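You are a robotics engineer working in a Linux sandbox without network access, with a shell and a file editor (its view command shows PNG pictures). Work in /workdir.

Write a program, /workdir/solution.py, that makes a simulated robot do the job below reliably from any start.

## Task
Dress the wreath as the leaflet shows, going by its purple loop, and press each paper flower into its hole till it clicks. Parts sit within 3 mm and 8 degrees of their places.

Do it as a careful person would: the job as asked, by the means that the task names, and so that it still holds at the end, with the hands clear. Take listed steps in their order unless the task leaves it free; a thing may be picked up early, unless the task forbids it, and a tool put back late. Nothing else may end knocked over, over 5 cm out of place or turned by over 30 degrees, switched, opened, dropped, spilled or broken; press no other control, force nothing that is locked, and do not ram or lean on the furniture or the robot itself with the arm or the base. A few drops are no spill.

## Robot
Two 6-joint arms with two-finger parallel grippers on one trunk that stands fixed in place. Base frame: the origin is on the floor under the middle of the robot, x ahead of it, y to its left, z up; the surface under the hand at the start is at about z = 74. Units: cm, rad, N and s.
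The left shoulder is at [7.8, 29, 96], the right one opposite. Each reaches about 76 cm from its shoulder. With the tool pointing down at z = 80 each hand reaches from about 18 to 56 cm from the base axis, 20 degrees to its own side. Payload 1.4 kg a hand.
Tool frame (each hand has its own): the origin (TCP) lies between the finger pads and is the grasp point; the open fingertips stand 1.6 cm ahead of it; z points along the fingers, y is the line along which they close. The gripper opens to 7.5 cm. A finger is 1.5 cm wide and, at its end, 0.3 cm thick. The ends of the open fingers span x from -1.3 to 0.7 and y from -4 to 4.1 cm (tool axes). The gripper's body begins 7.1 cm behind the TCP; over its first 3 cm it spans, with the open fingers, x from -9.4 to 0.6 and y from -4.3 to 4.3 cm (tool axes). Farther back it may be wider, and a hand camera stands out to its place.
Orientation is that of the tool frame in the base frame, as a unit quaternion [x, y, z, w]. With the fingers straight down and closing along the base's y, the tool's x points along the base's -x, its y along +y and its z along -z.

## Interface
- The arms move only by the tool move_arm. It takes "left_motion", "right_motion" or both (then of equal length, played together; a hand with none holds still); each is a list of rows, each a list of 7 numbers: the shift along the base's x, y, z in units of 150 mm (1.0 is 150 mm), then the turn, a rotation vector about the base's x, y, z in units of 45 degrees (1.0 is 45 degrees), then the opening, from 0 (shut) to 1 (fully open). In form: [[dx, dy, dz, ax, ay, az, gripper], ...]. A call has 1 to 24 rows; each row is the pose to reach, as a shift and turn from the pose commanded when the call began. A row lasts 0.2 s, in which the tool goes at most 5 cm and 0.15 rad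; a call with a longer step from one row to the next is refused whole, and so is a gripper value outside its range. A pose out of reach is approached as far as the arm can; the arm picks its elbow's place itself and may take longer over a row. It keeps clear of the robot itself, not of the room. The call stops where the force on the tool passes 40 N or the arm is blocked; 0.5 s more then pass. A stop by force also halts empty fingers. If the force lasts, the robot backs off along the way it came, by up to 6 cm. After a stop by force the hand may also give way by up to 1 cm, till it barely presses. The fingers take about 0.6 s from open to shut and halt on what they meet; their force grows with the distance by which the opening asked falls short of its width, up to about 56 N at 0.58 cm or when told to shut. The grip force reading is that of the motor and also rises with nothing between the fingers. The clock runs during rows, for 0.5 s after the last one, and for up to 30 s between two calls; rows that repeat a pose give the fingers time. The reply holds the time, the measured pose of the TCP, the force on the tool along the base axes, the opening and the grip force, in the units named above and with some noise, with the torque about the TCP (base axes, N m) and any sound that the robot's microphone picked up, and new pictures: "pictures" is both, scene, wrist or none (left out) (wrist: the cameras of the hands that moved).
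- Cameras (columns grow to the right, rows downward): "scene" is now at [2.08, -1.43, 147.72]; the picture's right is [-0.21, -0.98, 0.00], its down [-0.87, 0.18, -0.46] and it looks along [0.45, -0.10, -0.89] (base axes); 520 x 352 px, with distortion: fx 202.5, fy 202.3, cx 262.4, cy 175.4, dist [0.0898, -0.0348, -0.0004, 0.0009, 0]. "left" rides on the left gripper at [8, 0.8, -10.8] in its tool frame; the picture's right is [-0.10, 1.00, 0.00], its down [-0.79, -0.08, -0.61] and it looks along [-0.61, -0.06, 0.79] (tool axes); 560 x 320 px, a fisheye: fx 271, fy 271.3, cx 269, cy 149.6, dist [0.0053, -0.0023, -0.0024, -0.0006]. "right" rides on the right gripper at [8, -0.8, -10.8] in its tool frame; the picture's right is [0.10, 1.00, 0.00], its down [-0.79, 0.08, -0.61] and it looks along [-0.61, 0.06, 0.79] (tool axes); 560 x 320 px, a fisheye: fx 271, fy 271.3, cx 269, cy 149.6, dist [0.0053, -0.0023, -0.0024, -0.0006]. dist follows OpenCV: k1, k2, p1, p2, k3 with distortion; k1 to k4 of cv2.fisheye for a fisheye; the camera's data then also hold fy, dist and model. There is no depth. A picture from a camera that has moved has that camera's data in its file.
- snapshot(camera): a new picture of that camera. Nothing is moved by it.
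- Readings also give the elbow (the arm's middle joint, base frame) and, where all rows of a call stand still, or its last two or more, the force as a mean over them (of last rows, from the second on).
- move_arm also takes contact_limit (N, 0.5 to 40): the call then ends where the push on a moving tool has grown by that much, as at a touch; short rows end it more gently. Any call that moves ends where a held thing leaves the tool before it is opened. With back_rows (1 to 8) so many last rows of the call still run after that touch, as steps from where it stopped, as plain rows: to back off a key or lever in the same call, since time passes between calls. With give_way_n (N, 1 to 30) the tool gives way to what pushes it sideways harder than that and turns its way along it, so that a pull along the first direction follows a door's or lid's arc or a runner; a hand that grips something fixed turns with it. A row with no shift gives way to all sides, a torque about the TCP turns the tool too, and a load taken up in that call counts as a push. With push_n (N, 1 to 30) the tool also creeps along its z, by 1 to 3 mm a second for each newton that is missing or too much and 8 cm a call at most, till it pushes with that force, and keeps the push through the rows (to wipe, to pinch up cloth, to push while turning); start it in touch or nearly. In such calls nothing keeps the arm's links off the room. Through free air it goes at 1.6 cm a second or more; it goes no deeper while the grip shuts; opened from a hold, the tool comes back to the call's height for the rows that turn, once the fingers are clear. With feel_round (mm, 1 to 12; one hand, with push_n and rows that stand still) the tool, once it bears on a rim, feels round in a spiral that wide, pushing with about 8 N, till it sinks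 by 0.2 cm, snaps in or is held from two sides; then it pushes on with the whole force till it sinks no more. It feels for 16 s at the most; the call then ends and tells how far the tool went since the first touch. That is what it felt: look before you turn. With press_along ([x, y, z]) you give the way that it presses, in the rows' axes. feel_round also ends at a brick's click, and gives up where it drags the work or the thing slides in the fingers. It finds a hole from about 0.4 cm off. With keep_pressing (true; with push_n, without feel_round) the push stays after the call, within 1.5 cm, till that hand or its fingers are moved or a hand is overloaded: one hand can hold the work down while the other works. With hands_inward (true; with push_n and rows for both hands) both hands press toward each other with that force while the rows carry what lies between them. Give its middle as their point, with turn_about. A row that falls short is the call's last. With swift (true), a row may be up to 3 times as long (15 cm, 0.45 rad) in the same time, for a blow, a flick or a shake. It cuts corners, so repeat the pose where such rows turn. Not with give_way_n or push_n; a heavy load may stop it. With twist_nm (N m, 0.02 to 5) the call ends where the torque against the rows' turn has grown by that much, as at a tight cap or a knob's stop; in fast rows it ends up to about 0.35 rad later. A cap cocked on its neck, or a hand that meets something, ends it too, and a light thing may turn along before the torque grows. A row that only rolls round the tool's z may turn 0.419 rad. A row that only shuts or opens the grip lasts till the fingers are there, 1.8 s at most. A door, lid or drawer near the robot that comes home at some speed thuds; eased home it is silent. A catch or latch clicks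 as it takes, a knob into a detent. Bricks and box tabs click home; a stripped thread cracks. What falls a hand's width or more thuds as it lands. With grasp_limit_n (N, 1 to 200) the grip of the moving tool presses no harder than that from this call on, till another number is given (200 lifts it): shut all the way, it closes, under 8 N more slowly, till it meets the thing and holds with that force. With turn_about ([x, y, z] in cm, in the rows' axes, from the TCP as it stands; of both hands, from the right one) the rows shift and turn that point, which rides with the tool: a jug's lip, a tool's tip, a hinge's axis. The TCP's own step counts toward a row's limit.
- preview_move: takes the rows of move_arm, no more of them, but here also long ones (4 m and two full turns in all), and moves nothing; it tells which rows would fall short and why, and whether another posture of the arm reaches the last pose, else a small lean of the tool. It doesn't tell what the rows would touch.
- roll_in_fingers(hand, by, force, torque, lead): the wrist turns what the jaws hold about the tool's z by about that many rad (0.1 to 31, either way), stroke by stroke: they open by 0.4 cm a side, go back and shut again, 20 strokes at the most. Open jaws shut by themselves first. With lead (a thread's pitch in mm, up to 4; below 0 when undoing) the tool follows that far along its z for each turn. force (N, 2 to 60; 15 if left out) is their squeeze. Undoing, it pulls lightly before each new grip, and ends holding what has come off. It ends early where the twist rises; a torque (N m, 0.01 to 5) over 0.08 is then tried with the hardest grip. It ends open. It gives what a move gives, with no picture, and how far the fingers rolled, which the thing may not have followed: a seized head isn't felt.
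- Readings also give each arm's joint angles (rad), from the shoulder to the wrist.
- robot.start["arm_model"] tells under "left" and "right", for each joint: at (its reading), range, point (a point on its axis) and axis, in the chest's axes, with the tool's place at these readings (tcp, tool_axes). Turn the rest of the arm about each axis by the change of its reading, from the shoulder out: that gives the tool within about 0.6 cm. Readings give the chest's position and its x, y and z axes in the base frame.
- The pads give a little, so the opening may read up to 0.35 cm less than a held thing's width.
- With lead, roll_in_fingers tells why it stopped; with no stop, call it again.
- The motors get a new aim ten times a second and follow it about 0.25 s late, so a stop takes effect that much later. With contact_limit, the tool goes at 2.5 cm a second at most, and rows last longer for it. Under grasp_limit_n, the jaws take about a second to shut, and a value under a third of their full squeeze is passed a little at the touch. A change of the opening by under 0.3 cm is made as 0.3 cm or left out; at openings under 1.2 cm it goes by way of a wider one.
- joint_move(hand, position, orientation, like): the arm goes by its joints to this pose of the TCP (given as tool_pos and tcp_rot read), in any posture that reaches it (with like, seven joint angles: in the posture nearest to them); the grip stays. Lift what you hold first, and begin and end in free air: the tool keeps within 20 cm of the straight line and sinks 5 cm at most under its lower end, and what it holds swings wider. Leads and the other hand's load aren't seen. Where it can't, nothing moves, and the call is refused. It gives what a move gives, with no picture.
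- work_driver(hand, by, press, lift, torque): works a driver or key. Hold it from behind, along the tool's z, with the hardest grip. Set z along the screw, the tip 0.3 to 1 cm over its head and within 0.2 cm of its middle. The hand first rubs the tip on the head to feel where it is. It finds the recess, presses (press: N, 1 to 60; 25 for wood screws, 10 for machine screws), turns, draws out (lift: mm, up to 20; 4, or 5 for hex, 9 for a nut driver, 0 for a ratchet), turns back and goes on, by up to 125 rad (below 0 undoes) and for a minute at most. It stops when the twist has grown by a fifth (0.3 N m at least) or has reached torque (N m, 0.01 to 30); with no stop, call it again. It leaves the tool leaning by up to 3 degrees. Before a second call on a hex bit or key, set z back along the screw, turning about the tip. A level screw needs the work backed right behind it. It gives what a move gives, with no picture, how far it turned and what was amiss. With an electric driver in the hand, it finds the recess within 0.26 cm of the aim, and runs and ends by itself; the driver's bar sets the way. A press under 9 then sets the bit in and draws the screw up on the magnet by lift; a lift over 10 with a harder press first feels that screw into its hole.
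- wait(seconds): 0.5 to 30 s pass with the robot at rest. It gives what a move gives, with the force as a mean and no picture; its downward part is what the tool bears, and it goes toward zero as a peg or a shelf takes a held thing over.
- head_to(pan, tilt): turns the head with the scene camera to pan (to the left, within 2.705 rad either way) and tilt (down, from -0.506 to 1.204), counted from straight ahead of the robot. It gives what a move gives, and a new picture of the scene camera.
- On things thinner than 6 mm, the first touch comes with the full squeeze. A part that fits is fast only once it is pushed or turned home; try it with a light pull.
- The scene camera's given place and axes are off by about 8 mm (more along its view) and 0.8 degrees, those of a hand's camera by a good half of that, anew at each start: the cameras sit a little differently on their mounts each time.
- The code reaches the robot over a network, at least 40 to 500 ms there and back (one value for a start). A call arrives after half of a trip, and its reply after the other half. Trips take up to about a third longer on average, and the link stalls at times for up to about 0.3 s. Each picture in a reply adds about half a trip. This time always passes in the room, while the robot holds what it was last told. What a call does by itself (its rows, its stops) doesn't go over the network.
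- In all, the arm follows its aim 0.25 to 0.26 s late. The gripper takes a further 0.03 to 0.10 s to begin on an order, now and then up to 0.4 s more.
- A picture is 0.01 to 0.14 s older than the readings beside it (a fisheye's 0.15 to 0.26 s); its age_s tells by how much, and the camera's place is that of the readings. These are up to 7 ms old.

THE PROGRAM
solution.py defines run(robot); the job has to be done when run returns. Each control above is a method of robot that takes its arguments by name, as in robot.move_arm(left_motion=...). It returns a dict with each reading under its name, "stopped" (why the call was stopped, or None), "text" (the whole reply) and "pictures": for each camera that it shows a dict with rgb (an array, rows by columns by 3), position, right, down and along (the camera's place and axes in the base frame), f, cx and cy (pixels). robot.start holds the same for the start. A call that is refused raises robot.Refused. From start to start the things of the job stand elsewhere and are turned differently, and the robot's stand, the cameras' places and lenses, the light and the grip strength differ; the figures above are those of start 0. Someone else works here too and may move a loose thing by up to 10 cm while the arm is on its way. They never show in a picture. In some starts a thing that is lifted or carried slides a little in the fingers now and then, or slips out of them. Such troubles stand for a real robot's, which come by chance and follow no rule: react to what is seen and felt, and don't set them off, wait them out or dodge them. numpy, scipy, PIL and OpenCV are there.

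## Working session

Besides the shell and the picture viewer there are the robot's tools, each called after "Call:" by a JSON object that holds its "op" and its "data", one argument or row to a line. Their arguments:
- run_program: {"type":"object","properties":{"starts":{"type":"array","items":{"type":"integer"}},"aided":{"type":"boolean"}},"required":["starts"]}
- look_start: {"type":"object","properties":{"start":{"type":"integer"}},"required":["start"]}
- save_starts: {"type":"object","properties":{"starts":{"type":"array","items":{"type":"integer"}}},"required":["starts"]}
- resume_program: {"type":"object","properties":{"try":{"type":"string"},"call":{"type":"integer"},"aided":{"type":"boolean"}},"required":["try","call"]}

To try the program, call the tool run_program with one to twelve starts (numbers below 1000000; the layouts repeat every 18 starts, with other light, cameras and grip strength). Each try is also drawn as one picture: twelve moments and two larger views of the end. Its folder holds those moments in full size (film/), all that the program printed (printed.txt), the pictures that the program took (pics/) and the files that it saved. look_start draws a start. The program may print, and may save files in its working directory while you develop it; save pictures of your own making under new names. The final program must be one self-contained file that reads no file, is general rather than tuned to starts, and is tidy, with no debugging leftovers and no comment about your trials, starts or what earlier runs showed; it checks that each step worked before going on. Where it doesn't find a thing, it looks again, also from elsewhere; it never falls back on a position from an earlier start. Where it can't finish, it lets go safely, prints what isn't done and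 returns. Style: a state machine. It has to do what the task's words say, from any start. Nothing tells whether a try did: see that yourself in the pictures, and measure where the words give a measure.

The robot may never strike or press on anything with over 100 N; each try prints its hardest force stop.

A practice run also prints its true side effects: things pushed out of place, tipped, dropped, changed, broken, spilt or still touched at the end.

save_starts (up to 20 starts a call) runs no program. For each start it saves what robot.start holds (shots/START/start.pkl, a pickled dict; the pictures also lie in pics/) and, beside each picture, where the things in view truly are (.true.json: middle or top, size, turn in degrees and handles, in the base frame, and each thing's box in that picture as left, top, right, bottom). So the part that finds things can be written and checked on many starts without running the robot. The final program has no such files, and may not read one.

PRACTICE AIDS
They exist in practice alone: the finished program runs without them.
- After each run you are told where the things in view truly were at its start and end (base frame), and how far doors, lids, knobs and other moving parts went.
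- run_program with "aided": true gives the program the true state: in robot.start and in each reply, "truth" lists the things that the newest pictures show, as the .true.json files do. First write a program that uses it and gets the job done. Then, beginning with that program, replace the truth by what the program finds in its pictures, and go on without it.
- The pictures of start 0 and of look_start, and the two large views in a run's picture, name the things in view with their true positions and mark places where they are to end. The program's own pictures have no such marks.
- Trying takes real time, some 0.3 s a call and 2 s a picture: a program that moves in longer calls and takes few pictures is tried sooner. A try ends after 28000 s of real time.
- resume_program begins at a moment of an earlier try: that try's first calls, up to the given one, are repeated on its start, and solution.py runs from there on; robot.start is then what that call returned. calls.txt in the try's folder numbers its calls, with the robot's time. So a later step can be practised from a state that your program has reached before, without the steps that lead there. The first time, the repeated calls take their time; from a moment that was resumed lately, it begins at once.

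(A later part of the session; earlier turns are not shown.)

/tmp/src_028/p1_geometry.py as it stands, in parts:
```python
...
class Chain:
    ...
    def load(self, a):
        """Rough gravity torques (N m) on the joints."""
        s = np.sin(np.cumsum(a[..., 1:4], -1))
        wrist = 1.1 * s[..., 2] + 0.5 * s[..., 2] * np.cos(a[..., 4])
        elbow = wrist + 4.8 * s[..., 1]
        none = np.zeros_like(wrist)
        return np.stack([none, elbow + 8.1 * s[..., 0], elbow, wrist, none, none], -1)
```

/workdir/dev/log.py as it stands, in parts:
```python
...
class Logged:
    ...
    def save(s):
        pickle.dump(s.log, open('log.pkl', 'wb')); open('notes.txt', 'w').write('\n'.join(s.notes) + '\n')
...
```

```bash
cd /workdir; cat src/p8_plan.py; ls shots/13/pics 2>/dev/null; ls runs | grep 028
```

```text
# ---------------------------------------------------------------- planning

# The hand as balls. A finger's rows are x, z and radius; the palm's are x, y, z and radius.
FINGER = np.array([[0.5, 1.4, 0.2], [-0.3, 1.4, 0.2], [0.45, 0.7, 0.28], [-0.8, 0.7, 0.28], [0.45, 0, 0.35], [-1.3, 0, 0.35],
                   [-2, -0.75, 0.45], [0.3, -1.5, 0.55], [-1.2, -1.5, 0.55], [-2.7, -1.5, 0.55], [-3.4, -2.35, 0.65],
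                   [0.1, -3.2, 0.75], [-2.1, -3.2, 0.75], [-4.1, -3.2, 0.75], [-5.15, -4.35, 0.8], [0, -5.5, 0.9],
                   [-3, -5.5, 0.9], [-6.2, -5.5, 0.9]])
PALM = np.array([[x, y, -6.5, 1.4] for x in (-0.4, -4.4, -8.3) for y in (-3.8, 0, 3.8)]
                + [[-4.4, 0, -11, 4.5], [-4.4, 0, -16.6, 4], [3.5, 0, -12, 1.3], [8.7, -1, -11.7, 1.7], [8.7, 1, -11.7, 1.7]])

# Costs have no unit: a comfortable pose costs about 1.
HOPELESS = 16
DETOUR = 6  # laying a flower down to take it anew
SLANTS = np.radians(np.arange(20, 57, 6))  # angles between the fingers and a flower's axis at which its peg shows
HOVER = 5.5
PRESS_FORCES = (21, 26, 31)

Grasp = namedtuple("Grasp", "p R way opening cost numbers")  # the way leads from the grasp up to where the hand waits


def balls(arm, a, p, R, opening):
    """Centres and radii of balls that fill the hand and the wrist."""
    parts = np.vstack([np.c_[FINGER[:, 0], side * FINGER[:, 2], FINGER[:, 1:]] for side in (1, -1)] + [PALM])
    sides = np.r_[np.repeat([1, -1], len(FINGER)), np.zeros(len(PALM))]
    local = parts[:, :3] + np.asarray(opening)[..., None, None] / 2 * np.outer(sides, [0, 1, 0])
    pitch_joint, wrist = np.moveaxis(arm.chain.joints(a)[..., 1:, :], -2, 0)
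    motor = wrist - 5.5 * (rot(2, a[..., 0]) @ rot(1, a[..., 1:4].sum(-1)))[..., 0]
    centres = np.concatenate([p[..., None, :] + local @ np.swapaxes(R, -1, -2), np.stack([motor, pitch_joint], -2)], -2)
    return centres, np.r_[parts[:, 3], 4.8, 4]


def pinch(gap, scale=0.35):
    """The cost of passing this close."""
    return np.exp(-np.maximum(gap, 0) / scale) + 2 * np.maximum(-gap, 0) / scale


def joint_cost(arm, a):
    room = np.minimum(a - arm.chain.limits[:, 0], arm.chain.limits[:, 1] - a) / [0.15, 0.15, 0.4, 0.15, 0.15, 0.15]
    return 3 * (np.clip(1 - room, 0, 1) ** 2).sum(-1) + HOPELESS * (room.min(-1) < 0.05) + np.maximum(-room, 0).sum(-1)


def body_cost(arm, a, opening, margin=0.0):
    """The robot keeps clear of itself by its own readings, so these count here."""
    centres, radii = balls(arm, a, *arm.chain.forward(a), opening)
    return 4 * pinch((body_distance(centres) - radii).min(-1) - margin - 0.5, 0.5)


def pose_cost(world, arm, p, R, opening, margin=0.0):
    """How hard these poses are to reach, and how close to other things they bring the hand."""
    a = arm.solve(p, R)
    cost = joint_cost(arm, a) + 2 * norm(arm.pose(a)[0] - p)
    for failed in arm.failures:
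        cost += 4 * np.exp(-norm(a - failed) ** 2 / 0.1)
    near = cost < 2 * HOPELESS
    a, opening = a[near], np.broadcast_to(opening, cost.shape)[near]
    centres, radii = balls(arm, a, p[near], R[near], opening)
    cost[near] += 0.6 * pinch(world.distance(centres) - radii - margin).sum(-1) + body_cost(arm, a, opening, margin)
    return np.where(near, cost, cost + HOPELESS)


def sight_cost(world, target, eye, reaches, width):
    """What stands between a camera and what it is to see."""
    points = target[..., None, :] + np.array(reaches)[:, None] * unit(eye - target)[..., None, :]
    return pinch(np.minimum(world.distance(points), body_distance(points)) - width).max(-1)


def plan_route(world, arm, goal, hold):
    """Angles on the way to a goal: straight through joint space, bowed where that would come too close."""
    def path(bow, t):
        return arm.angles + t[:, None] * (goal - arm.angles) + (4 * t * (1 - t))[:, None] * bow[..., None, :]

    def cost(bow):
        a = path(bow, np.linspace(0.04, 0.96, 14))
        p, R = arm.pose(a)
        centres, radii = balls(arm, a, p, R, arm.opening)
        gaps = (np.min([centres[..., 2] - TABLE_Z - 6] + [box_distance(box, centres) - 2 for box in world.boxes], 0) - radii).min(-1)
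        total = joint_cost(arm, a) + body_cost(arm, a, arm.opening, 1.0)
        if hold:
            tip = p + R @ hold.tip
            gaps = np.minimum(gaps, tip[..., 2] - TABLE_Z - 6)
            total += 0.3 * pinch(on_plan(world.table, tip[..., :2]) - 3, 2) + 0.1 * np.maximum(tip[..., 2] - TABLE_Z - 10, 0)
        return (total + 4 * pinch(gaps, 0.6)).mean(-1) + 2 * norm(bow)

    bow = np.zeros((1, 6))
    if cost(bow)[0] > 0.3:
        bow = np.vstack([bow, search(cost, [-0.3, -0.6, -0.6, -0.6, -0.5, -0.5], [0.3, 0.3, 0.6, 0.6, 0.5, 0.5], 300)[0]])
    bow = bow[cost(bow).argmin()]
    return path(bow, np.array([0.15, 0.35, 0.6, 0.85]) if bow.any() else np.zeros(0))


VIEW_BOUNDS = np.array([[-0.7, -0.9, -2, -0.35, -0.35, 14], [1.3, 0.9, 2, 0.35, -0.05, 40]])


def viewing(arm, target, x):
    """Tool poses and lines of sight for rows of pitch, swing, roll, the target's place in the picture and its range."""
    R = rot(2, bearing(target - arm.chain.base)) @ rot(1, np.pi - x[..., 0]) @ rot(0, x[..., 1]) @ rot(2, x[..., 2])
    place, axes = arm.camera_mount()
    ray = apply(R @ axes, unit(lifted(x[..., 3:5], 1)))
    return target - x[..., 5:] * ray - R @ place, R, ray


def view_cost(world, arm, p, R):
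    return pose_cost(world, arm, p, R, arm.FULL_OPENING, 1.5) + pinch((p + 1.6 * R[..., 2])[..., 2] - TABLE_Z - 8)


def plan_view(world, arm, target, distance, other_ray=None):
    """Angles for a look at a place: from above, or across an earlier line of sight."""
    def cost(x):
        p, R, ray = viewing(arm, target, x)
        aim = 3 * (1 + ray[:, 2]) if other_ray is None else 6 * (ray @ other_ray - 0.65) ** 2 + 6 * (ray[:, 2] + 0.75) ** 2
        return (view_cost(world, arm, p, R) + aim + ((x[:, 5] - distance) / 10) ** 2
                + sight_cost(world, target, target - ray, [5, 7, 10], 1.5) + 0.15 * norm(arm.solve(p, R) - arm.angles))

    return arm.solve(*viewing(arm, target, search(cost, *VIEW_BOUNDS)[0])[:2])


def plan_calibration(world, arm, count=7):
    """Angles for looks at the whole ring, as unlike each other as can be."""
    low, high = VIEW_BOUNDS * [0.8, 0.7, 0.8, 0.4, 1, 0] + [[0, 0, 0, 0, 0.08, 23], [0, 0, 0, 0, -0.15, 36]]
    p, R, ray = viewing(arm, lifted(world.ring[:2], RING_TOP), RANDOM.uniform(low, high, (4000, 6)))
    a = arm.solve(p, R)[(view_cost(world, arm, p, R) < 0.4) & (ray[:, 2] < -0.6) & (p[:, 2] > TABLE_Z + 11)]
    chosen = [a[norm(a - a.mean(0)).argmin()]]
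    while len(chosen) < count:
        chosen.append(a[norm((a[:, None] - np.array(chosen)) * [2, 2, 2, 1, 1, 0.7]).min(1).argmax()])
    return sorted(chosen, key=lambda angles: angles[5])


def holding(hold, heading, tilt=0.0, spin=0.0):
    """Tool axes that spin the held flower about itself and tilt it toward a heading; without spin, about the closing line."""
    side = unit([0, 1, 0] - hold.axis[1] * hold.axis)
    return rot(2, heading) @ rot(1, tilt) @ rot(2, spin) @ np.array([np.cross(side, hold.axis), side, hold.axis])


def plan_insertion(world, arm, hold, k):
    """The cost and the heading of the best way to set this flower into a hole."""
    headings = np.radians(np.arange(0, 360, 4))
    hole, R = world.holes[k], holding(hold, headings)
    p, opening = hole - PEG * UP - R @ hold.tip, hold.kind.width + 0.8
    above = arm.solve(p + (HOVER + PEG) * UP, R)
    home = arm.solve(p, R)
    sight = arm.camera_mount()[0] - hold.tip
    cost = (pose_cost(world, arm, p, R, opening) + body_cost(arm, arm.pressing(home, hold.tip, PRESS_FORCES[0]), opening)
            + 0.5 * joint_cost(arm, above) + 0.2 * (above[:, 4] ** 2 + above[:, 5] ** 2) + 10 * np.maximum(1 - home[:, 2], 0) ** 2
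            + 1.2 * sight_cost(world, hole, hole + R @ sight, [3, 4, 5, 6.5], 0.7)
            + 0.5 * ((np.arccos(unit(sight) @ hold.axis) - 0.98) / 0.1) ** 2 + (hold.axis[1] / 0.3) ** 2 + (hold.axis[1] / 0.5) ** 8)
    return cost.min(), headings[cost.argmin()]


def insertion_costs(world, arm, k, slants=SLANTS):
    """What filling this hole would cost, for each slant of the flower in the fingers."""
    holds = (Flower(world.pattern[k], np.array([0, 0, 0.7]), direction(np.pi - slant, np.pi)) for slant in slants)
    return np.array([plan_insertion(world, arm, hold, k)[0] for hold in holds])


def plan_order(world, arms):
    """The order of the holes: the easiest in which the finished wreath could be taken apart, reversed."""
    def cost(k):
        trial.seated = set(range(HOLES)) - {k, *order}
        return min(insertion_costs(trial, arm, k, SLANTS[2:5]).min() for arm in arms)

    trial, order = copy.copy(world), []
    trial.flowers = []
    while len(order) < HOLES:
        order.insert(0, min(set(range(HOLES)) - set(order), key=cost))
    return order


def slant_of(axis):
    """The angle from the fingers to a held flower's peg, positive toward the camera."""
    return np.arctan2(-axis[..., 0], -axis[..., 2])


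def rolling_cost(kind):
    """What it adds that a flower comes to rest off its peg."""
    return DETOUR * (kind.sideways / 2.2) ** 2


def detour_cost(outlook, kind, slant):
    """The cost of going on by way of the table: from most grips a flower can be laid on its peg, else on its side."""
    def laying(tilt):
        return np.minimum(np.abs(slant - tilt - 0.1), np.abs(slant + tilt - 0.1)) ** 2 / 0.3

    best = min(costs.min() for costs in outlook.values())
    return best + DETOUR + np.minimum(laying(kind.lying + 0.2), rolling_cost(kind) + laying(kind.sideways))


def plan_grasp(world, arm, flower, outlook, near=None):
    """The best grasp, with what follows it.

    Its numbers are heading, lean, side tilt, opening, offset, depth and the angle of the way to the fingers."""
    planted = world.planted(flower)
    balanced = flower.axis[2] > 0.95 and not planted  # on its peg's tip, so that a touch fells it

    def pose(x):
        R = rot(2, x[..., 0]) @ rot(0, x[..., 2]) @ rot(1, np.pi - x[..., 1])
        way = -(R @ rot(1, x[..., 6]))[..., 2]
        return flower.waist - apply(R[..., 1:], x[..., 4:6]) + 0.15 * R[..., 0], R, 5.8 * way / np.maximum(way[..., 2:], 0.6)

    def cost(x):
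        p, R, way = pose(x)
        axis, eye = flower.axis @ R, p + R @ arm.camera_mount()[0]
        slant, skew, side, opening, offset = slant_of(axis), axis[:, 1], x[:, 2], x[:, 3], x[:, 4]
        crosswise = (60 if planted else 6) * skew ** 2 + 20 * skew ** 4
        lengthwise = 3 + 40 * (R[..., 1] @ np.cross(flower.axis, UP)) ** 2 + 99 * (abs(flower.axis[2]) > 0.7)
        total = (np.minimum(np.interp(slant, SLANTS, outlook[arm], 99, 99) + 99 * (np.abs(skew) > 0.35), detour_cost(outlook, flower.kind, slant))
                 + np.minimum(crosswise, lengthwise) + 2 * side ** 2 + (30 if balanced else 2) * offset ** 2
                 + 4 * (x[:, 5] - 0.45) ** 2 + 2 * (x[:, 6] - x[:, 1] / 2) ** 2 + 2 * np.maximum(5.5 - way[:, 2], 0)
                 + (30 if balanced else 4) * pinch((opening - flower.kind.width) / 2, 0.3))
        worst = pose_cost(world, arm, p, R, opening)
        fair = total + worst < np.percentile(total + worst, 30) + 1
        for share in (0.3, 0.6, 1):
            worst[fair] = np.maximum(worst[fair], pose_cost(world, arm, (p + share * way)[fair], R[fair], opening[fair]))
        hidden = sum(sight_cost(world, flower.waist, eye + share * way, [5.2, 7, 9], 1.0) for share in (0, 1))
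        return total + worst + 2 * hidden + 99 * ~fair

    radial = bearing(flower.waist - arm.chain.base)
    low = np.array([radial - 2.5, -0.8, -0.7, flower.kind.width + 0.5, -0.6, 0.2, -0.6])
    high = np.array([radial + 2.5, 1.05, 0.7, arm.FULL_OPENING, 0.6, 1.3, 0.6])
    if near:
        reach = np.array([0.25, 0.15, 0.15, 2, 1, 1, 0.3])
        low, high = np.maximum(low, near.numbers - reach), np.minimum(high, near.numbers + reach)
    x, value = search(cost, low, high, 600 if near else 12000)
    return Grasp(*pose(x), x[3], value, x)


def plan_lay_down(world, arm, hold, outlook):
    """The tool's pose that lays the held flower where it can be taken in a better grip."""
    kind = hold.kind

    def pose(x):
        R = holding(hold, x[..., 2], x[..., 3], x[..., 5])
        level = world.ground(x[..., :2])
        waist = lifted(x[..., :2], level + resting_height(kind, x[..., 3]))
        p = waist - R @ hold.waist
        lowest = p[..., 2] + 1.6 * R[..., 2, 2] - 0.7 * np.abs(R[..., 2, 0]) - 3 * np.abs(R[..., 2, 1])
        return p + np.maximum(level + 0.3 - lowest, 0.1)[..., None] * UP, R, level

    def cost(x):
        p, R, level = pose(x)
        on_peg = np.abs(x[:, 3]) < 1.53
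        tilt = np.where(on_peg, kind.lying, kind.sideways)
        waist = lifted(x[:, :2], level + resting_height(kind, tilt))
        around = lifted(x[:, None, :2] + circle([0.1, 3.6], 8), level[:, None] + 1.5)
        uneven = np.abs(world.distance(around) - 1.5).sum(1) + pinch(on_plan(world.table, x[:, :2]) - 5, 1.5) * 3
        slant = np.where(on_peg, x[:, 4], tilt - 0.5)
        again = stance(x[:, 2] + np.pi * (x[:, 3] < 0), slant - tilt)
        rest = np.min([pose_cost(world, taker, waist - 0.8 * again[..., 2], again, kind.width + 2)
                       + np.where(on_peg, np.interp(slant, SLANTS, costs), rolling_cost(kind) + costs.min())
                       for taker, costs in outlook.items()], 0)
        return (pose_cost(world, arm, p, R, kind.width + 1.2) + 0.5 * joint_cost(arm, arm.solve(p + 6 * UP, R)) + rest + uneven
                + ((np.abs(x[:, 3]) - tilt) / 0.25) ** 2 + 0.015 * norm(p - arm.pose()[0]))

    (x0, y0), spin = arm.chain.base[:2], 2.2 * abs(hold.axis[1])
    found = []
    for sign in (1, -1):
        tilts = np.sort(sign * np.clip(sign * (slant_of(hold.axis) - np.array([-0.85, 1.1])), 0.6, kind.sideways + 0.3))
        found.append(search(cost, [20, y0 - 55, -np.pi, tilts[0], SLANTS[0], -spin],
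                            [x0 + 58, y0 + 55, np.pi, tilts[1], SLANTS[-1], spin], 12000))
    return pose(min(found, key=lambda result: result[1])[0])[:2]
000_left.json
000_left.png
000_left.true.json
000_right.json
000_right.png
000_right.true.json
000_scene.json
000_scene.png
000_scene.true.json
028_start120005
028_start1287
028_start146225
028_start16933
028_start1820
028_start20013
028_start221794
028_start42214
028_start6791
028_start73807
028_start948
```

```bash
cd /workdir; cat src/p1_geometry.py src/p3_arm.py
```

```text
"""Dress a wreath with paper flowers as its leaflet shows.

The head's camera finds the wreath, its loop, the leaflet's pattern and the loose flowers, and each arm is calibrated
on the wreath's eyelets. For each flower the state machine in Job then goes

    survey -> inspect -> plan -> take -> carry -> approach -> thread -> press -> survey

with side ways for a flower that cannot be seen (sweep), a grip that does not suit the hole (lay_down), a wreath that
has been moved (find_wreath) and a flower that does not click in the grip (push_home). Only a click counts as done.

Lengths are in cm and angles in rad, in the base frame unless another is named.
"""

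import copy
import functools
import itertools
import re
from collections import namedtuple
from dataclasses import dataclass

import numpy as np
import cv2
from scipy.optimize import least_squares
from scipy.spatial.transform import Rotation

SIDES = ("left", "right")
UP = np.array([0.0, 0.0, 1.0])
RANDOM = np.random.default_rng(0)

# Sizes of the work, in cm.
TABLE_Z = 74.0
PLATE_BOTTOM, PLATE_TOP = 79.4, 87.3
RING_TOP = TABLE_Z + 1.9
RING_RADIUS = 10.8
HOLES = 15
EYELET_WIDTH = 1.3
PEG = 1.4
BOARD_TOP = TABLE_Z + 2.2
BOARD_HALF = np.array([13.5, 6.0])
BOARD_PITCH = 7.5

# Profiles are rows of height over the peg's tip and radius.
PEG_PROFILE = np.array([[0, 0.12], [0.15, 0.21], [0.35, 0.27], [1.0, 0.27]])
COLLAR_PROFILE = np.array([[1.47, 0.59], [1.75, 0.6]])
CALYX_PROFILE = np.array([[PEG, 0.45], [2.4, 0.93]])

# A kind of flower: its bloom as seen, the height and width of the bloom's widest ring, its whole height,
# and the tilts at which it comes to rest when it falls onto its peg and when it falls away from it.
Kind = namedtuple("Kind", "bloom waist width height lying sideways")
ROSE = Kind(np.array([[2.24, 0.94], [3.33, 1.72], [3.92, 1.75], [4.53, 0.72]]), 3.6, 3.8, 4.7, 1.1, 1.76)
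KINDS = {"red": ROSE, "white": ROSE,
         "pink": Kind(np.array([[2.53, 1.32], [3.03, 2.08], [3.88, 2.28], [4.9, 0.95]]), 3.5, 4.7, 5.0, 0.98, np.pi),
         "blue": Kind(np.array([[2.48, 1.49], [3.46, 2.17], [4.3, 2.04], [5.1, 1.03]]), 3.6, 4.5, 5.2, 0.98, np.pi),
         "yellow": Kind(np.array([[2.32, 1.57], [2.5, 1.72], [3.35, 1.46], [4.15, 0.76]]), 2.7, 3.8, 4.4, 0.91, 1.99)}

# Colours as their shares of red and blue, once the table's wood has been brought to WOOD.
WOOD = np.array([153.0, 125.0, 86.0])
TINTS = {"pink": (0.45, 0.33), "blue": (0.22, 0.45), "yellow": (0.50, 0.08), "red": (0.63, 0.20),
         "white": (0.335, 0.325), "purple": (0.33, 0.44), "green": (0.31, 0.21),
         "wood": (0.425, 0.235), "shaded wood": (0.49, 0.18), "shaded pink": (0.58, 0.31)}

# In the tool frame: the tips of the fully open fingers, and where the shut ones press.
FINGERTIPS = np.array([[0.3, -3.9, 1.65], [0.3, 3.9, 1.65]])
PRESSING_POINT = np.array([0.6, 0, 1.6])


# ---------------------------------------------------------------- geometry

def rot(axis, angle):
    """Rotation matrices about a coordinate axis (0, 1 or 2)."""
    angle = np.asarray(angle, float)
    i, j = (axis + 1) % 3, (axis + 2) % 3
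    R = np.zeros(angle.shape + (3, 3))
    R[..., axis, axis] = 1
    R[..., i, i] = R[..., j, j] = np.cos(angle)
    R[..., j, i] = np.sin(angle)
    R[..., i, j] = -np.sin(angle)
    return R


def turn(vector):
    return Rotation.from_rotvec(vector).as_matrix()


def apply(R, v):
    return (R @ np.asarray(v, float)[..., None])[..., 0]


def norm(v):
    return np.linalg.norm(v, axis=-1)


def unit(v):
    return v / np.maximum(norm(v), 1e-9)[..., None]


def wrap(angle):
    return (angle + np.pi) % (2 * np.pi) - np.pi


def bearing(v):
    return np.arctan2(v[..., 1], v[..., 0])


def grid(*axes):
    return [a.ravel() for a in np.meshgrid(*axes, indexing="ij")]


def lifted(xy, z):
    return np.concatenate([xy, np.broadcast_to(np.asarray(z, float)[..., None], xy.shape[:-1] + (1,))], -1)


def placed(pose, xy):
    """Points of a flat thing, for poses given as x, y and yaw."""
    return pose[..., None, :2] + xy @ rot(2, -pose[..., 2])[..., :2, :2]


def circle(radii, count):
    radius, angle = grid(radii, np.arange(count) * 2 * np.pi / count)
    return np.c_[radius * np.cos(angle), radius * np.sin(angle)]


def search(cost, low, high, count=1500):
    """The cheapest parameters between two bounds, and their cost. The cost takes a row for each candidate."""
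    low, high = np.array(low, float), np.array(high, float)
    x = RANDOM.uniform(low, high, (count, len(low)))
    for spread, kept in ((0.08, 30), (0.04, 15), (0.015, 8), (0.005, 4), (0.002, 2)):
        best = x[np.argsort(cost(x))[:kept]]
        x = np.repeat(best, 40, 0)
        x = np.vstack([best, np.clip(x + spread * (high - low) * RANDOM.normal(size=x.shape), low, high)])
    costs = cost(x)
    return x[costs.argmin()], costs.min()


def stance(heading, lean):
    """Tool axes with a level closing line. The fingers lean toward the heading; the camera trails."""
    return rot(2, heading) @ rot(1, np.pi - np.asarray(lean))


def hand_parts(opening):
    """Corners of the two fingers and of the palm, in the tool frame."""
    finger = np.array([[0.8, 0, 1.7], [0.8, 0.3, 1.7], [-0.5, 0, 1.7], [-0.5, 0.3, 1.7], [0.8, 1.7, -4], [0.8, 1.9, -7],
                       [0.8, 0, -7], [-7, 0, -5.5], [-7, 1.7, -5.5]]) + [0, opening / 2, 0]
    return [finger, finger * [1, -1, 1], np.stack(grid([-9.4, 0.8], [-5.5, 0, 5.5], [-11, -6.1]), -1)]


class Chain:
    """Closed-form kinematics of one arm, for arrays of poses.

    The six angles are: heading, shoulder, elbow and wrist pitch, wrist swing, roll."""

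    USED = [0, 1, 3, 4, 5, 6]

    def __init__(self, start, side):
        model = start["arm_model"][side]
        chest, axes = np.array(start["chest position"]), np.array(start["chest axes"]).T
        point = np.array(model["point"])[self.USED] @ axes.T + chest
        axis = np.array(model["axis"])[self.USED] @ axes.T
        R = Rotation.from_matrix(axes @ np.array(model["tool_axes"]).T).as_matrix()
        wrist = point[5] + axis[5] * ((point[4] - point[5]) @ axis[5])
        self.base = np.r_[point[0, :2], point[1, 2]]
        self.offset = norm(point[1] - self.base)
        self.tool = R.T @ (axes @ np.array(model["tcp"]) + chest - wrist)
        heading = bearing(wrist - self.base)
        plane = rot(2, heading)
        links = np.diff(np.vstack([point[1:4], wrist]), axis=0) @ plane
        self.lengths = np.hypot(links[:, 0], links[:, 2])
        upper, fore, _ = np.arctan2(links[:, 0], links[:, 2])
        pitch, swing, roll = self._wrist_angles(plane.T @ R)
        at = np.array([heading, upper, fore - upper, pitch - fore, swing, roll])
        own_axes = np.array([UP] + [plane[:, 1]] * 3 + [(plane @ rot(1, pitch))[:, 0], R[:, 2]])
        self.sign = np.sign((own_axes * axis).sum(1))
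        self.zero = at - self.sign * np.array(model["at"])[self.USED]
        self.limits = np.sort(np.array(model["range"])[self.USED] * self.sign[:, None] + self.zero[:, None])
        self.limits[2, 0] = 0.15  # a straight elbow is singular

    @staticmethod
    def _wrist_angles(M):
        return (np.arctan2(M[..., 0, 2], M[..., 2, 2]) % (2 * np.pi),
                -np.arcsin(np.clip(M[..., 1, 2], -1, 1)), np.arctan2(M[..., 1, 0], M[..., 1, 1]))

    def angles(self, readings):
        return np.array(readings)[self.USED] * self.sign + self.zero

    def joints(self, a):
        """Places of the elbow, the wrist's pitch joint and the wrist's centre."""
        pitch = np.cumsum(a[..., 1:4], -1)
        r = self.offset + np.cumsum(self.lengths * np.sin(pitch), -1)
        z = np.cumsum(self.lengths * np.cos(pitch), -1)
        return self.base + np.stack([r * np.cos(a[..., :1]), r * np.sin(a[..., :1]), z], -1)

    def forward(self, a):
        R = rot(2, a[..., 0]) @ rot(1, a[..., 1:4].sum(-1)) @ rot(0, a[..., 4]) @ rot(2, a[..., 5])
        return self.joints(a)[..., 2, :] + R @ self.tool, R

    def inverse(self, p, R):
        w = p - R @ self.tool - self.base
        heading = bearing(w)
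        pitch, swing, roll = self._wrist_angles(rot(2, -heading) @ R)
        l1, l2, l3 = self.lengths
        r = norm(w[..., :2]) - self.offset - l3 * np.sin(pitch)
        z = w[..., 2] - l3 * np.cos(pitch)
        elbow = np.arccos(np.clip((r * r + z * z - l1 * l1 - l2 * l2) / (2 * l1 * l2), -1, 1))
        upper = np.arctan2(r, z) - np.arctan2(l2 * np.sin(elbow), l1 + l2 * np.cos(elbow))
        return np.stack([heading, upper, elbow, pitch - upper - elbow, swing, roll], -1)

    def room(self, a):
        """Angle left to the nearest joint limit; negative out of reach."""
        return np.minimum(a - self.limits[:, 0], self.limits[:, 1] - a).min(-1)

    def load(self, a):
        """Rough gravity torques (N m) on the joints."""
        s = np.sin(np.cumsum(a[..., 1:4], -1))
        wrist = 1.1 * s[..., 2] + 0.5 * s[..., 2] * np.cos(a[..., 4])
        elbow = wrist + 4.8 * s[..., 1]
        none = np.zeros_like(wrist)
        return np.stack([none, elbow + 8.1 * s[..., 0], elbow, wrist, none, none], -1)


# ---------------------------------------------------------------- arms

class Arm:
    """One arm: calibrated kinematics, and motions that allow for the joints' friction."""

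    SAG = np.radians([0, 0.04, 0.25, 0.4, 0, 0])  # per N m
    PLAY = np.radians([0.12, 0.03, 0, 0, 0.1, 0.09])
    # Spread of what calibration finds: joint zeros, camera shift, camera turn, elbow sag, shift of the whole arm.
    SPREAD = np.r_[0.01, 0.007, 0.012, 0.05, 0.04, 0.04, [0.5] * 3, [0.01] * 3, 0.0012, [2.0] * 3]
    STIFFNESS = np.array([80, 80, 80, 10, 10, 10.0])  # N m per rad
    FULL_OPENING = 7.5

    def __init__(self, link, side):
        self.link, self.side = link, side
        self.chain = Chain(link.state, side)
        self.sense = 1 if side == "left" else -1
        self.errors = np.zeros(len(self.SPREAD))
        self.heading = np.zeros(6)  # the way in which each joint last moved
        self.landing = np.array([0, 0, 0, 0.017, 0.013, 0])  # how far short of their command the wrist joints stop
        self.failures = []  # angles at which something went wrong
        self.angles = self.command = self.chain.angles(self.reading("joint angles"))
        self.grip = min(1.0, self.opening / self.FULL_OPENING)
        p, R = self.chain.forward(self.angles)
        view = View(link.state["pictures"][side])
        self.mount = R.T @ (view.position - p), Rotation.from_matrix(R.T @ view.axes).as_matrix()

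    def reading(self, name):
        return self.link.state[f"{self.side}_{name}"]

    @property
    def opening(self):
        return self.reading("opening")

    def update(self):
        angles = self.chain.angles(self.reading("joint angles"))
        self.heading += np.clip((angles - self.angles) / 0.003, -2, 2) * (np.abs(angles - self.angles) > 0.0015)
        self.heading, self.angles = np.clip(self.heading, -1, 1), angles

    # True poses from read angles, and back.

    def _deviation(self, a, heading, errors):
        sag = self.SAG + np.array([0, 0, errors[12], 0, 0, 0])
        return errors[:6] + sag * (self.chain.load(a) - [0, 8, 5, 0, 0, 0]) - self.PLAY * heading

    def pose(self, a=None, heading=0.0, errors=None):
        if a is None:
            a, heading = self.angles, self.heading
        errors = self.errors if errors is None else errors
        p, R = self.chain.forward(a + self._deviation(a, heading, errors))
        return p + errors[13:], R

    def solve(self, p, R):
        a = self.chain.inverse(p - self.errors[13:], R)
        return a - self._deviation(a, 0.0, self.errors)

    def camera_mount(self, errors=None):
        errors = self.errors if errors is None else errors
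        return self.mount[0] + errors[6:9], turn(errors[9:12]) @ self.mount[1]

    def camera(self, a, heading=0.0, errors=None):
        p, R = self.pose(a, heading, errors)
        place, axes = self.camera_mount(errors)
        return p + R @ place, R @ axes

    # Motions.

    def _lead(self, a, way):
        """How far the command has to be ahead of joints that move this way."""
        load = self.chain.load(a)[1]
        friction = np.array([0.006, 0.005 + 0.0022 * abs(load), 0.017, 0.015, 0.014, 0.012])
        return friction * way - [0, 0.0007 * load - 0.003, 0.004, 0, 0, 0]

    def send(self, commands, rest=0, **options):
        """Play commanded joint angles as rows. False where the robot cut the motion short."""
        rows = [self.command]
        for a in commands:
            a = np.clip(a, self.chain.limits[:, 0] + 0.01, self.chain.limits[:, 1] - 0.01)
            p, R = self.chain.forward(np.linspace(rows[-1], a, 9))
            size = max(norm(np.diff(p, axis=0)).max() / 4.6,
                       Rotation.from_matrix(R[1:] @ R[:-1].transpose(0, 2, 1)).magnitude().max() / 0.14)
            rows.extend(np.linspace(rows[-1], a, max(1, int(np.ceil(8 * size))) + 1)[1:])
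        rows = np.array(rows[1:] + rows[-1:] * rest)
        for part in np.array_split(rows, -(-len(rows) // 24)):
            p0, R0 = self.chain.forward(self.command)
            p, R = self.chain.forward(part)
            motion = np.c_[(p - p0) / 15, Rotation.from_matrix(R @ R0.T).as_rotvec() / (np.pi / 4),
                           np.full(len(p), self.grip)]
            reply = self.link.call("move_arm", **{f"{self.side}_motion": motion.tolist()}, **options)
            self.command = part[-1]
            if reply["stopped"] or "out of reach" in reply["text"]:
                if "robot's body" in reply["text"]:
                    self.back_off()
                self.resume()
                return False
        return True

    def back_off(self):
        """Step away from the robot's own body, where it may refuse every other way."""
        rows = [[ahead, 0, ahead / 3, 0, 0, 0, self.grip] for ahead in (0.06, 0.12, 0.18)]
        self.link.call("move_arm", **{f"{self.side}_motion": rows})

    def resume(self):
        """Give the robot an absolute pose, so that the commanded one is known again."""
        p, R = self.chain.forward(self.angles)
        self.command = self.angles
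        self.link.call("joint_move", hand=self.side, position=p.tolist(),
                       orientation=Rotation.from_matrix(R).as_quat().tolist(), like=self.reading("joint angles"))

    def follow(self, path, rest=0, **options):
        """Lead the joints through these angles, one row each."""
        path = np.vstack([self.angles, path])
        way, commands = np.zeros(6), []
        for i in range(1, len(path)):
            ahead = path[min(i + 2, len(path) - 1)] - path[max(0, min(i - 1, len(path) - 4))]
            way = np.where(np.abs(ahead) > 0.001, np.sign(ahead), way)
            if i == 1:
                commands.append(path[0] + self._lead(path[0], way))
            commands.append(path[i] + self._lead(path[i], way))
        return self.send(commands, rest, **options)

    def go(self, a, via=(), rest=0):
        """Through joint space, at full speed but for the last bit."""
        last = a - (via[-1] if len(via) else self.angles)
        return self.follow([*via, a - last * min(0.3, 0.03 / max(np.abs(last).max(), 1e-6)), a], rest)

    def line(self, p, R=None, step=1.0, rest=0, **options):
        """Move the tool along a straight line, by this much a row."""
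        p0, R0 = self.pose(self.angles)
        R = R0 if R is None else R
        swing = Rotation.from_matrix(R @ R0.T).as_rotvec()
        t = np.linspace(0, 1, 2 + int(max(norm(p - p0), 20 * norm(swing)) / step))[1:, None]
        path = self.solve(p0 + t * (p - p0), turn(t * swing) @ R0)
        return self.chain.room(path).min() > -0.05 and self.follow(path, rest, **options)

    def jacobian(self, point, a=None):
        """How a point of the tool moves with each joint, in cm per rad."""
        a = self.angles if a is None else a
        p, R = self.pose(a[..., None, :] + 1e-4 * np.eye(7, 6))
        moved = p + R @ point
        return np.swapaxes(moved[..., :6, :] - moved[..., 6:, :], -1, -2) / 1e-4

    def land(self, change, tolerance, tries=7):
        """Turn the two wrist joints exactly. They stick, so each try backs off and comes in anew."""
        goal = self.angles + change - self.PLAY * (self.heading - 1)
        bias = self.landing
        for _ in range(tries):
            off = np.abs(goal - self.angles) > tolerance
            off[[0, 1, 2, 5]] = False
            if not off.any():
                break
            rest = self.angles + self._lead(self.angles, 0)
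            aim = np.where(off, goal + bias, rest)
            self.send([aim - 0.05 * off, aim - 0.05 * off, aim - 0.02 * off, aim - 0.008 * off, aim], rest=1)
            bias += 0.4 * off * np.clip(goal - self.angles, -0.008, 0.008)
        return goal - self.angles

    def dip(self, angle, rest=0):
        """Turn the shoulder alone."""
        way = np.sign(angle) * np.eye(6)[1]
        return self.send(self.angles + self._lead(self.angles, way) + np.outer(np.linspace(0, abs(angle), 5), way), rest)

    def pressing(self, a, point, force):
        """The command at which a point of the tool, which cannot move, pushes down with this force."""
        return a - force * self.jacobian(point, a)[..., 2, :] / 100 / self.STIFFNESS

    def press(self, point, forces, rest=0):
        return self.send([self.pressing(self.angles, point, force) for force in forces], rest)

    def set_grip(self, opening, rest=3, **options):
        self.grip = float(np.clip(opening / self.FULL_OPENING, 0, 1))
        return self.send([self.command], rest, **options)

    def look(self):
        return View(self.link.call("snapshot", camera=self.side)["pictures"][self.side], self)


class Link:
    """The robot's controls, with its latest readings and what it has heard."""

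    def __init__(self, robot):
        self.robot, self.state = robot, robot.start
        self.clicks = 0
        self.arms = {side: Arm(self, side) for side in SIDES}

    def call(self, control, **arguments):
        try:
            reply = getattr(self.robot, control)(**arguments)
        except self.robot.Refused as refusal:
            return {"stopped": "refused", "text": str(refusal)}
        self.clicks += bool(re.search(r"heard:.*(snap|click)", reply["text"]))
        if "clock" in reply:
            self.state = reply
            for arm in self.arms.values():
                arm.update()
        return reply
```

```bash
cd /workdir; cat src/p7_world.py; sed -n 1,60p src/p5_flowers.py
```

```text
# ---------------------------------------------------------------- what is known of the table

@dataclass(eq=False)
class Flower:
    """A flower on the table, or in the tool's frame while it is held."""

    colour: str
    waist: np.ndarray  # the middle of its widest ring
    axis: np.ndarray = None  # from peg to bloom; None till a hand's camera has seen it
    tries: int = 0

    @property
    def kind(self):
        return KINDS[self.colour]

    @property
    def tip(self):
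        return self.waist - self.kind.waist * self.axis

    def moved(self, x):
        """This flower, shifted and turned about its waist by six numbers."""
        return Flower(self.colour, self.waist + x[:3], turn(x[3:]) @ self.axis, self.tries)

    def distance(self, points):
        """Hands come from above, so the room under the bloom counts as taken."""
        kind, d = self.kind, points - self.waist
        if self.axis is None:
            return norm(lifted(d[..., :2], np.maximum(d[..., 2], 0))) - kind.width / 2 - 1.0
        d = np.stack([d, lifted(d[..., :2], np.maximum(d[..., 2], 0))])
        along = d @ self.axis
        out = norm(d - along[..., None] * self.axis)
        crown = kind.height - kind.waist - 0.7
        return np.minimum(beyond(out - kind.width / 2 + 0.5, np.maximum(-along, along - crown)).min(0) - 0.5,
                          beyond(out[0] - 0.6, np.abs(along[0] + kind.waist / 2) - kind.waist / 2))


def beyond(*past):
    """Distance from a block, given how far a point lies past each of its bounds."""
    past = np.stack(past, -1)
    return norm(np.maximum(past, 0)) + np.minimum(past.max(-1), 0)


def box_distance(box, points):
    q = np.abs((points[..., :2] - box[:2]) @ rot(2, box[2])[:2, :2]) - box[3:5]
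    return beyond(q[..., 0], q[..., 1], points[..., 2] - box[5])


def body_distance(points):
    """Distance from the plate that carries the arms, and from their shoulders."""
    x, y, z = points[..., 0], np.abs(points[..., 1]), points[..., 2]
    plate = beyond(x - 16.3, y - 44.2, np.maximum(z - PLATE_TOP, PLATE_BOTTOM - z))
    return np.minimum(plate, beyond(np.hypot(x - 6, y - 30) - 6, z - 102))


def resting_height(kind, tilt):
    """Height of a flower's waist over a level on which it rests at this tilt."""
    height, radius = np.vstack([[0, 0.1], kind.bloom + [0, 0.17], [kind.height, 0.7]]).T
    tilt = np.asarray(tilt)[..., None]
    return ((kind.waist - height) * np.cos(tilt) + radius * np.abs(np.sin(tilt))).max(-1)


class World:
    """Where the wreath, the flowers and the other things are."""

    def __init__(self):
        self.ring = self.pattern = self.table = self.allowed = None
        self.boxes, self.boards, self.flowers, self.decoys = [], [], [], []
        self.seated = set()

    @property
    def holes(self):
        return hole_places(self.ring)

    def free_holes(self, colour):
        return [k for k in range(HOLES) if self.pattern[k] == colour and k not in self.seated]

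    def in_hole(self, k):
        return Flower(self.pattern[k], self.holes[k] + (KINDS[self.pattern[k]].waist - PEG) * UP, UP)

    def missing(self):
        return HOLES - len(self.seated) - len(self.flowers)

    def ground(self, xy):
        """Height of the table or of the board under these points."""
        level = np.full(xy.shape[:-1], TABLE_Z)
        for board in self.boards:
            level[box_distance(np.r_[board, BOARD_HALF, 1], lifted(xy, 0)) < 0] = BOARD_TOP
        return level

    def distance(self, points):
        """Distance from the nearest thing on the table, exact up to a few cm."""
        gap = points[..., 2] - TABLE_Z
        for box in self.boxes:
            gap = np.minimum(gap, box_distance(box, points) - 1)
        low = points[..., 2] < TABLE_Z + 10
        points, least = points[low], gap[low]
        ring = beyond(np.abs(norm(points[:, :2] - self.ring[:2]) - 11.5) - 4, points[:, 2] - RING_TOP - 0.1)
        loop = np.r_[placed(self.ring, np.array([[16.5, 0]]))[0], self.ring[2], 2, 2, RING_TOP - 0.4]
        for box in [loop] + [np.r_[board, BOARD_HALF, BOARD_TOP] for board in self.boards]:
            least = np.minimum(least, box_distance(box, points))
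        for flower in self.flowers + [self.in_hole(k) for k in self.seated]:
            near = (np.abs(points[:, 0] - flower.waist[0]) < 8) & (np.abs(points[:, 1] - flower.waist[1]) < 8)
            least[near] = np.minimum(least[near], flower.distance(points[near]))
        gap[low] = np.minimum(least, ring)
        return gap

    def level(self, point):
        """Height of what a flower at this point rests on."""
        return RING_TOP if abs(norm(point[:2] - self.ring[:2]) - RING_RADIUS) < 2 else self.ground(point[None, :2])[0]

    def planted(self, flower):
        """Whether a flower stands with its peg in a hole."""
        return flower.axis[2] > 0.95 and flower.tip[2] < self.level(flower.waist) - 0.6

    def rests(self, kind, waist):
        """The tilts at which a flower can rest here, and the heights of its waist."""
        tilts, level = np.array([0, kind.lying, kind.sideways, np.pi]), self.level(waist)
        return tilts, level + resting_height(kind, tilts) - PEG * (tilts == 0) * (level > TABLE_Z)

    def oddness(self, kind, waist, axis):
        """How unlike any way of resting a flower's pose is."""
        tilts, heights = self.rests(kind, waist)
        return min(10, np.min(((np.arccos(axis[2]) - tilts) / 0.17) ** 2 + ((waist[2] - heights) / 0.35) ** 2))

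    def settle(self, flower, ray):
        """Draw a flower, as fitted along this line of sight, to the nearest pose in which it can rest."""
        tilt = np.arccos(flower.axis[2])
        rest, height = min(zip(*self.rests(flower.kind, flower.waist)), key=lambda rest: abs(rest[0] - tilt))
        if abs(rest - tilt) < 0.3:
            rise = height - flower.waist[2]
            flower.axis = direction(rest, bearing(flower.axis))
            flower.waist = flower.waist - ray * 0.6 * rise * (abs(rise) < 0.9)

    def note_furnishings(self, view):
        table, tall, self.boxes = find_furnishings(view, self.ring)
        self.table = STEP * cv2.distanceTransform(table, cv2.DIST_L2, 3)
        front = behind_body(view, TABLE_Z, 4)
        self.allowed = (table | cv2.dilate(table * front, disc(16)) * front) * (PLAN[..., 0] < 83) > tall

    def note_blooms(self, view):
        """Bring the loose flowers up to date. Those that the scene camera misses give way to new ones."""
        seated = [self.in_hole(k) for k in self.seated]
        ranks = {flower: 9 if view.arm else 0.2 for flower in self.flowers}
        unseen = list(self.flowers)
        for strength, colour, place in find_blooms(view, self.allowed):
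            def offset(flower):
                return norm(view.on_level(view.project(flower.waist), place[2]) - place) + 9 * (flower.colour != colour)

            if (any(offset(flower) < 2 for flower in seated) or sum(norm((decoy - place)[:2]) < 2 for decoy in self.decoys) > 1
                    or (view.arm and norm(place - view.position) > 40)):
                continue
            flower = min(unseen, key=offset, default=None)
            if flower and offset(flower) < 3:
                unseen.remove(flower)
                if offset(flower) > 1.5:
                    flower.axis = None
            else:
                flower = Flower(colour, place)
            if flower.axis is None:
                flower.waist = place
            ranks[flower] = max(ranks.get(flower, 0), strength)
        ranked = sorted(ranks, key=ranks.get, reverse=True)
        self.flowers = [flower for colour in KINDS
                        for flower in [f for f in ranked if f.colour == colour][:len(self.free_holes(colour))]]

    def note_boards(self, view):
        dots = board_marks(view)[1]
        self.boards = [sharpen_board(dots, board) for board in self.boards]

    def note_hole(self, k, seen):
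        """Turn the ring a part of the way to where a hand's camera shows one of its holes."""
        self.ring = self.ring + [0, 0, 0.3 * wrap(bearing(seen[:2] - self.ring[:2]) - bearing(self.holes[k, :2] - self.ring[:2]))]

    def stray_leaves(self, view):
        """The share of the wreath's green that shows where the wreath is not taken to be."""
        green, radius = (from_above(view, view.tints["green"], RING_TOP) > 0.7) * self.allowed, norm(PLAN - self.ring[:2])
        green = opened(green * (radius < 26), 1)
        return green[np.abs(radius - 11.7) > 5].sum() / (green.sum() + 100)


def ring_level(view):
    """The height at which the ring's top appears in a close view, by the spacing of the nearest eyelets."""
    seen = view.on_level(find_eyelets(view), RING_TOP)
    seen = seen[norm(seen - view.position) < 24]
    scales = norm(seen[:, None] - seen)[np.triu_indices(len(seen), 1)] / (2 * RING_RADIUS * np.sin(PITCH / 2))
    drops = (1 / scales[np.abs(scales - 1) < 0.07] - 1) * (view.position[2] - RING_TOP)
    return RING_TOP - (drops.sum() + 0.07) / (len(drops) + 0.5)


def see_bloom(view, hold):
    """The held flower, moved to where the hand's camera shows its bloom."""
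    p, R = view.arm.pose()
    glimpse = Glimpse(view, hold.colour, p + R @ hold.waist, reaches=[0])
    hold = hold.moved(np.r_[0, -hold.waist[1], 0, 0, 0, 0])

    def misses(x):
        flower = hold.moved(x)
        return np.r_[(glimpse.draw(p + R @ flower.waist, R @ flower.axis) - glimpse.seen).ravel(), x * [7, 50, 7, 10, 36, 10]]

    return hold.moved(least_squares(misses, np.zeros(6), max_nfev=15, ftol=1e-3).x)


def see_hold(view, hold):
    hold = see_bloom(view, hold)
    return see_peg(view, hold, clarity=0.42) or hold


def see_peg(view, hold, clarity=0.25):
    """The held flower, turned and shifted so that its peg lies where it shows. None if it does not show clearly."""
    p, R = view.arm.pose()
    seen, strength = locate_peg(view, p + R @ hold.tip, R @ hold.axis)

    def misses(x):
        flower = hold.moved(x)
        off = landmarks(view, p + R @ flower.tip, R @ flower.axis) - seen
        return np.r_[off[0] / 0.1, off[1] / 0.6, x / [0.06, 0.06, 0.06, 0.08, 0.08, 0.08]]

    return hold.moved(least_squares(misses, np.zeros(6)).x) if strength > clarity else None


def see_contact(view, hold, hole):
    """How far beyond and beside the eyelet's middle the held flower's tip appears, and whether the ring hides it."""
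    p, R = view.arm.pose()
    tip, axis = p + R @ hold.tip, R @ hold.axis
    middle, _ = locate_eyelet(view, hole, tip, axis, 0.9)
    ahead, aside, _ = (view.on_level(view.project(tip), hole[2]) - middle) @ rot(2, bearing(hole - view.position))
    hidden = sample(leafiness(view), view.project(tip + np.outer([0.05, 0.1, 0.15], axis))).mean() > 0.5
    return ahead, aside, hidden and ahead < -0.55 and abs(aside) < 0.35


# ---------------------------------------------------------------- flowers

def direction(tilt, azimuth):
    return np.stack([np.sin(tilt) * np.cos(azimuth), np.sin(tilt) * np.sin(azimuth), np.cos(tilt)], -1)


def lathe(profile, tip, axis, count=16):
    """Points on the circles of a profile, for one pose or an array of them."""
    side = unit(np.cross(axis, [0.8, 0.6, 0.1]))[..., None, :]
    height, angle = grid(np.arange(len(profile)), np.arange(count) * 2 * np.pi / count)
    spokes = np.cos(angle)[:, None] * side + np.sin(angle)[:, None] * np.cross(axis[..., None, :], side)
    return tip[..., None, :] + profile[height, :1] * axis[..., None, :] + profile[height, 1:] * spokes


class Glimpse:
    """The part of a view that shows one flower."""

    SPOTS = np.stack(grid(*[np.linspace(-3.2, 3.2, 33)] * 2), -1)  # cm, across the line of sight
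    NORMALS = rot(2, np.arange(32) * np.pi / 16)[:, :2, 0].T

    def __init__(self, view, colour, guess, doubt=0.1, reaches=(3.2, 2.8, 2.6, 2.6, 2.6)):
        self.kind, self.eye = KINDS[colour], view.position
        self.doubt = doubt  # how far off the camera's pose may be
        self.range = norm(guess - self.eye)
        tint = view.tints[colour] * view.clear
        for reach in reaches:
            self.ray = unit(guess - self.eye)
            self.across = np.linalg.svd(self.ray[None])[2][1:]
            pixels = view.project(guess + self.SPOTS @ self.across)
            bloom = sample(tint, pixels) ** 3 * (norm(self.SPOTS) < reach)
            guess = guess + bloom @ self.SPOTS @ self.across / (bloom.sum() + 0.1)
        self.clear = sample(view.clear, pixels)
        self.seen = np.array([sample(view.tints[name], pixels) for name in (colour, "calyx")]) * self.clear
        self.good = 30 < bloom.sum() < 500 and self.clear[norm(self.SPOTS) < 2].mean() > 0.6

    def cover(self, points, swell=0.0):
        """The silhouette of the points' convex hull, widened by the swell."""
        flat = self.range * ((points - self.eye) @ self.across.T) / ((points - self.eye) @ self.ray)[..., None]
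        outside = (self.SPOTS @ self.NORMALS - (flat @ self.NORMALS).max(-2, keepdims=True)).max(-1)
        return 0.5 - 0.5 * np.tanh((outside - swell) / 0.2)

    def draw(self, waist, axis, swell=0.0):
        """Where bloom and calyx would show, for flowers in these poses."""
        tip = waist - self.kind.waist * axis
        bloom, calyx = self.cover(lathe(self.kind.bloom, tip, axis), swell), self.cover(lathe(CALYX_PROFILE, tip, axis))
        below = 0.5 + 0.5 * np.tanh(axis @ self.ray / 0.1)[..., None]
        return np.stack([bloom * (1 - calyx * below), calyx * (1 - bloom * (1 - below))], -2) * self.clear


def fit_flower(glimpses, guess, oddness):
    """The waist and axis that explain the glimpses best, allowing for how odd a pose is.

    Also gives how far the last glimpse is off, and how much of the drawing shows in the worst one."""
    across = np.vstack([g.across for g in glimpses])
    sights = np.concatenate([g.across @ g.eye for g in glimpses])
    waist = np.linalg.solve(across.T @ across + 0.003 * np.eye(3), sights @ across + 0.003 * guess)
    slips = sights - across @ waist  # each view may be a little off
    seen, doubts = np.array([g.seen for g in glimpses]), np.repeat([g.doubt for g in glimpses], 2)
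```

```bash
cd /workdir; python3 -c "
from PIL import Image
im=Image.open('shots/13/pics/000_scene.png'); im.resize((1300,880),Image.LANCZOS).save('v/a.png')
import json
t=json.load(open('shots/13/pics/000_scene.true.json'))
for x in (t if isinstance(t,list) else t.get('things',t)): print(x)
" | cut -c1-220; ls runs/030_start13 runs/030_start13/film
```

```text
{'name': 'leafy wreath ring', 'centre': [39.7, 7.2, 75.2], 'size': [31.3, 33.3, 2.4], 'yaw': -90.0, 'tilt': 0, 'foot_top_z': [74.0, 76.4], 'box': [218, 135, 297, 209]}
{'name': 'peony head', 'centre': [44.6, 45.0, 76.5], 'size': [4.8, 4.8, 5.0], 'yaw': 179.0, 'tilt': 0, 'foot_top_z': [74.0, 79.0]}
{'name': 'rose head', 'centre': [43.5, -34.8, 75.2], 'size': [3.8, 3.8, 4.7], 'yaw': -105.0, 'tilt': 63, 'foot_top_z': [72.5, 78.0], 'box': [358, 162, 370, 171]}
{'name': 'chrysanthemum head', 'centre': [20.1, -18.1, 76.2], 'size': [3.9, 3.9, 4.4], 'yaw': 67.0, 'tilt': 0, 'foot_top_z': [74.0, 78.4], 'box': [319, 217, 330, 228]}
{'name': 'hydrangea head', 'centre': [44.8, 34.8, 77.4], 'size': [4.6, 4.6, 5.2], 'yaw': -99.0, 'tilt': 0, 'foot_top_z': [74.8, 80.0], 'box': [183, 142, 196, 153]}
{'name': 'rose head', 'centre': [17.9, -9.5, 75.2], 'size': [3.8, 3.8, 4.7], 'yaw': -91.0, 'tilt': 63, 'foot_top_z': [72.5, 78.0]}
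{'name': 'rose head', 'centre': [53.2, 35.6, 75.2], 'size': [3.8, 3.8, 4.7], 'yaw': -166.0, 'tilt': 63, 'foot_top_z': [72.5, 78.0], 'box': [190, 129, 199, 141]}
{'name': 'peony head', 'centre': [30.4, -33.0, 76.5], 'size': [4.8, 4.8, 5.0], 'yaw': 76.0, 'tilt': 0, 'foot_top_z': [74.0, 79.0], 'box': [361, 191, 375, 203]}
{'name': 'chrysanthemum head', 'centre': [24.8, 18.9, 76.1], 'size': [3.9, 3.9, 4.4], 'yaw': 121.0, 'tilt': 114, 'foot_top_z': [72.7, 79.4], 'box': [215, 195, 225, 205]}
{'name': 'rose head', 'centre': [35.1, 45.7, 75.2], 'size': [3.8, 3.8, 4.7], 'yaw': 159.0, 'tilt': 63, 'foot_top_z': [72.5, 78.0], 'box': [154, 165, 165, 176]}
{'name': 'hydrangea head', 'centre': [48.1, -25.7, 77.4], 'size': [4.6, 4.6, 5.2], 'yaw': -90.0, 'tilt': 0, 'foot_top_z': [74.8, 80.0], 'box': [337, 146, 350, 158]}
{'name': 'rose head', 'centre': [32.0, -14.7, 76.2], 'size': [3.8, 3.8, 4.7], 'yaw': 132.0, 'tilt': 100, 'foot_top_z': [73.9, 78.4], 'box': [306, 186, 319, 197]}
{'name': 'chrysanthemum head', 'centre': [37.5, 35.9, 77.0], 'size': [3.9, 3.9, 4.4], 'yaw': -99.0, 'tilt': 0, 'foot_top_z': [74.8, 79.2], 'box': [178, 161, 188, 169]}
{'name': 'peony head', 'centre': [55.0, -15.8, 76.5], 'size': [4.8, 4.8, 5.0], 'yaw': 40.0, 'tilt': 0, 'foot_top_z': [74.0, 79.0], 'box': [310, 132, 323, 143]}
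{'name': 'rose head', 'centre': [22.0, 44.7, 75.2], 'size': [3.8, 3.8, 4.7], 'yaw': -75.0, 'tilt': 63, 'foot_top_z': [72.5, 78.0], 'box': [142, 197, 157, 208]}
{'name': 'chrysanthemum head', 'centre': [62.6, 42.0, 76.2], 'size': [3.9, 3.9, 4.4], 'yaw': 126.0, 'tilt': 0, 'foot_top_z': [74.0, 78.4], 'box': [181, 111, 189, 120]}
runs/030_start13:
calls.txt
film
film.png
frozen.pkl
log.pkl
notes.txt
pics
printed.txt
solution.py
views.pkl

runs/030_start13/film:
00_0s.png
01_12s.png
02_30s.png
03_58s.png
04_82s.png
05_103s.png
06_128s.png
07_158s.png
08_202s.png
09_260s.png
10_295s.png
11_355s.png
```

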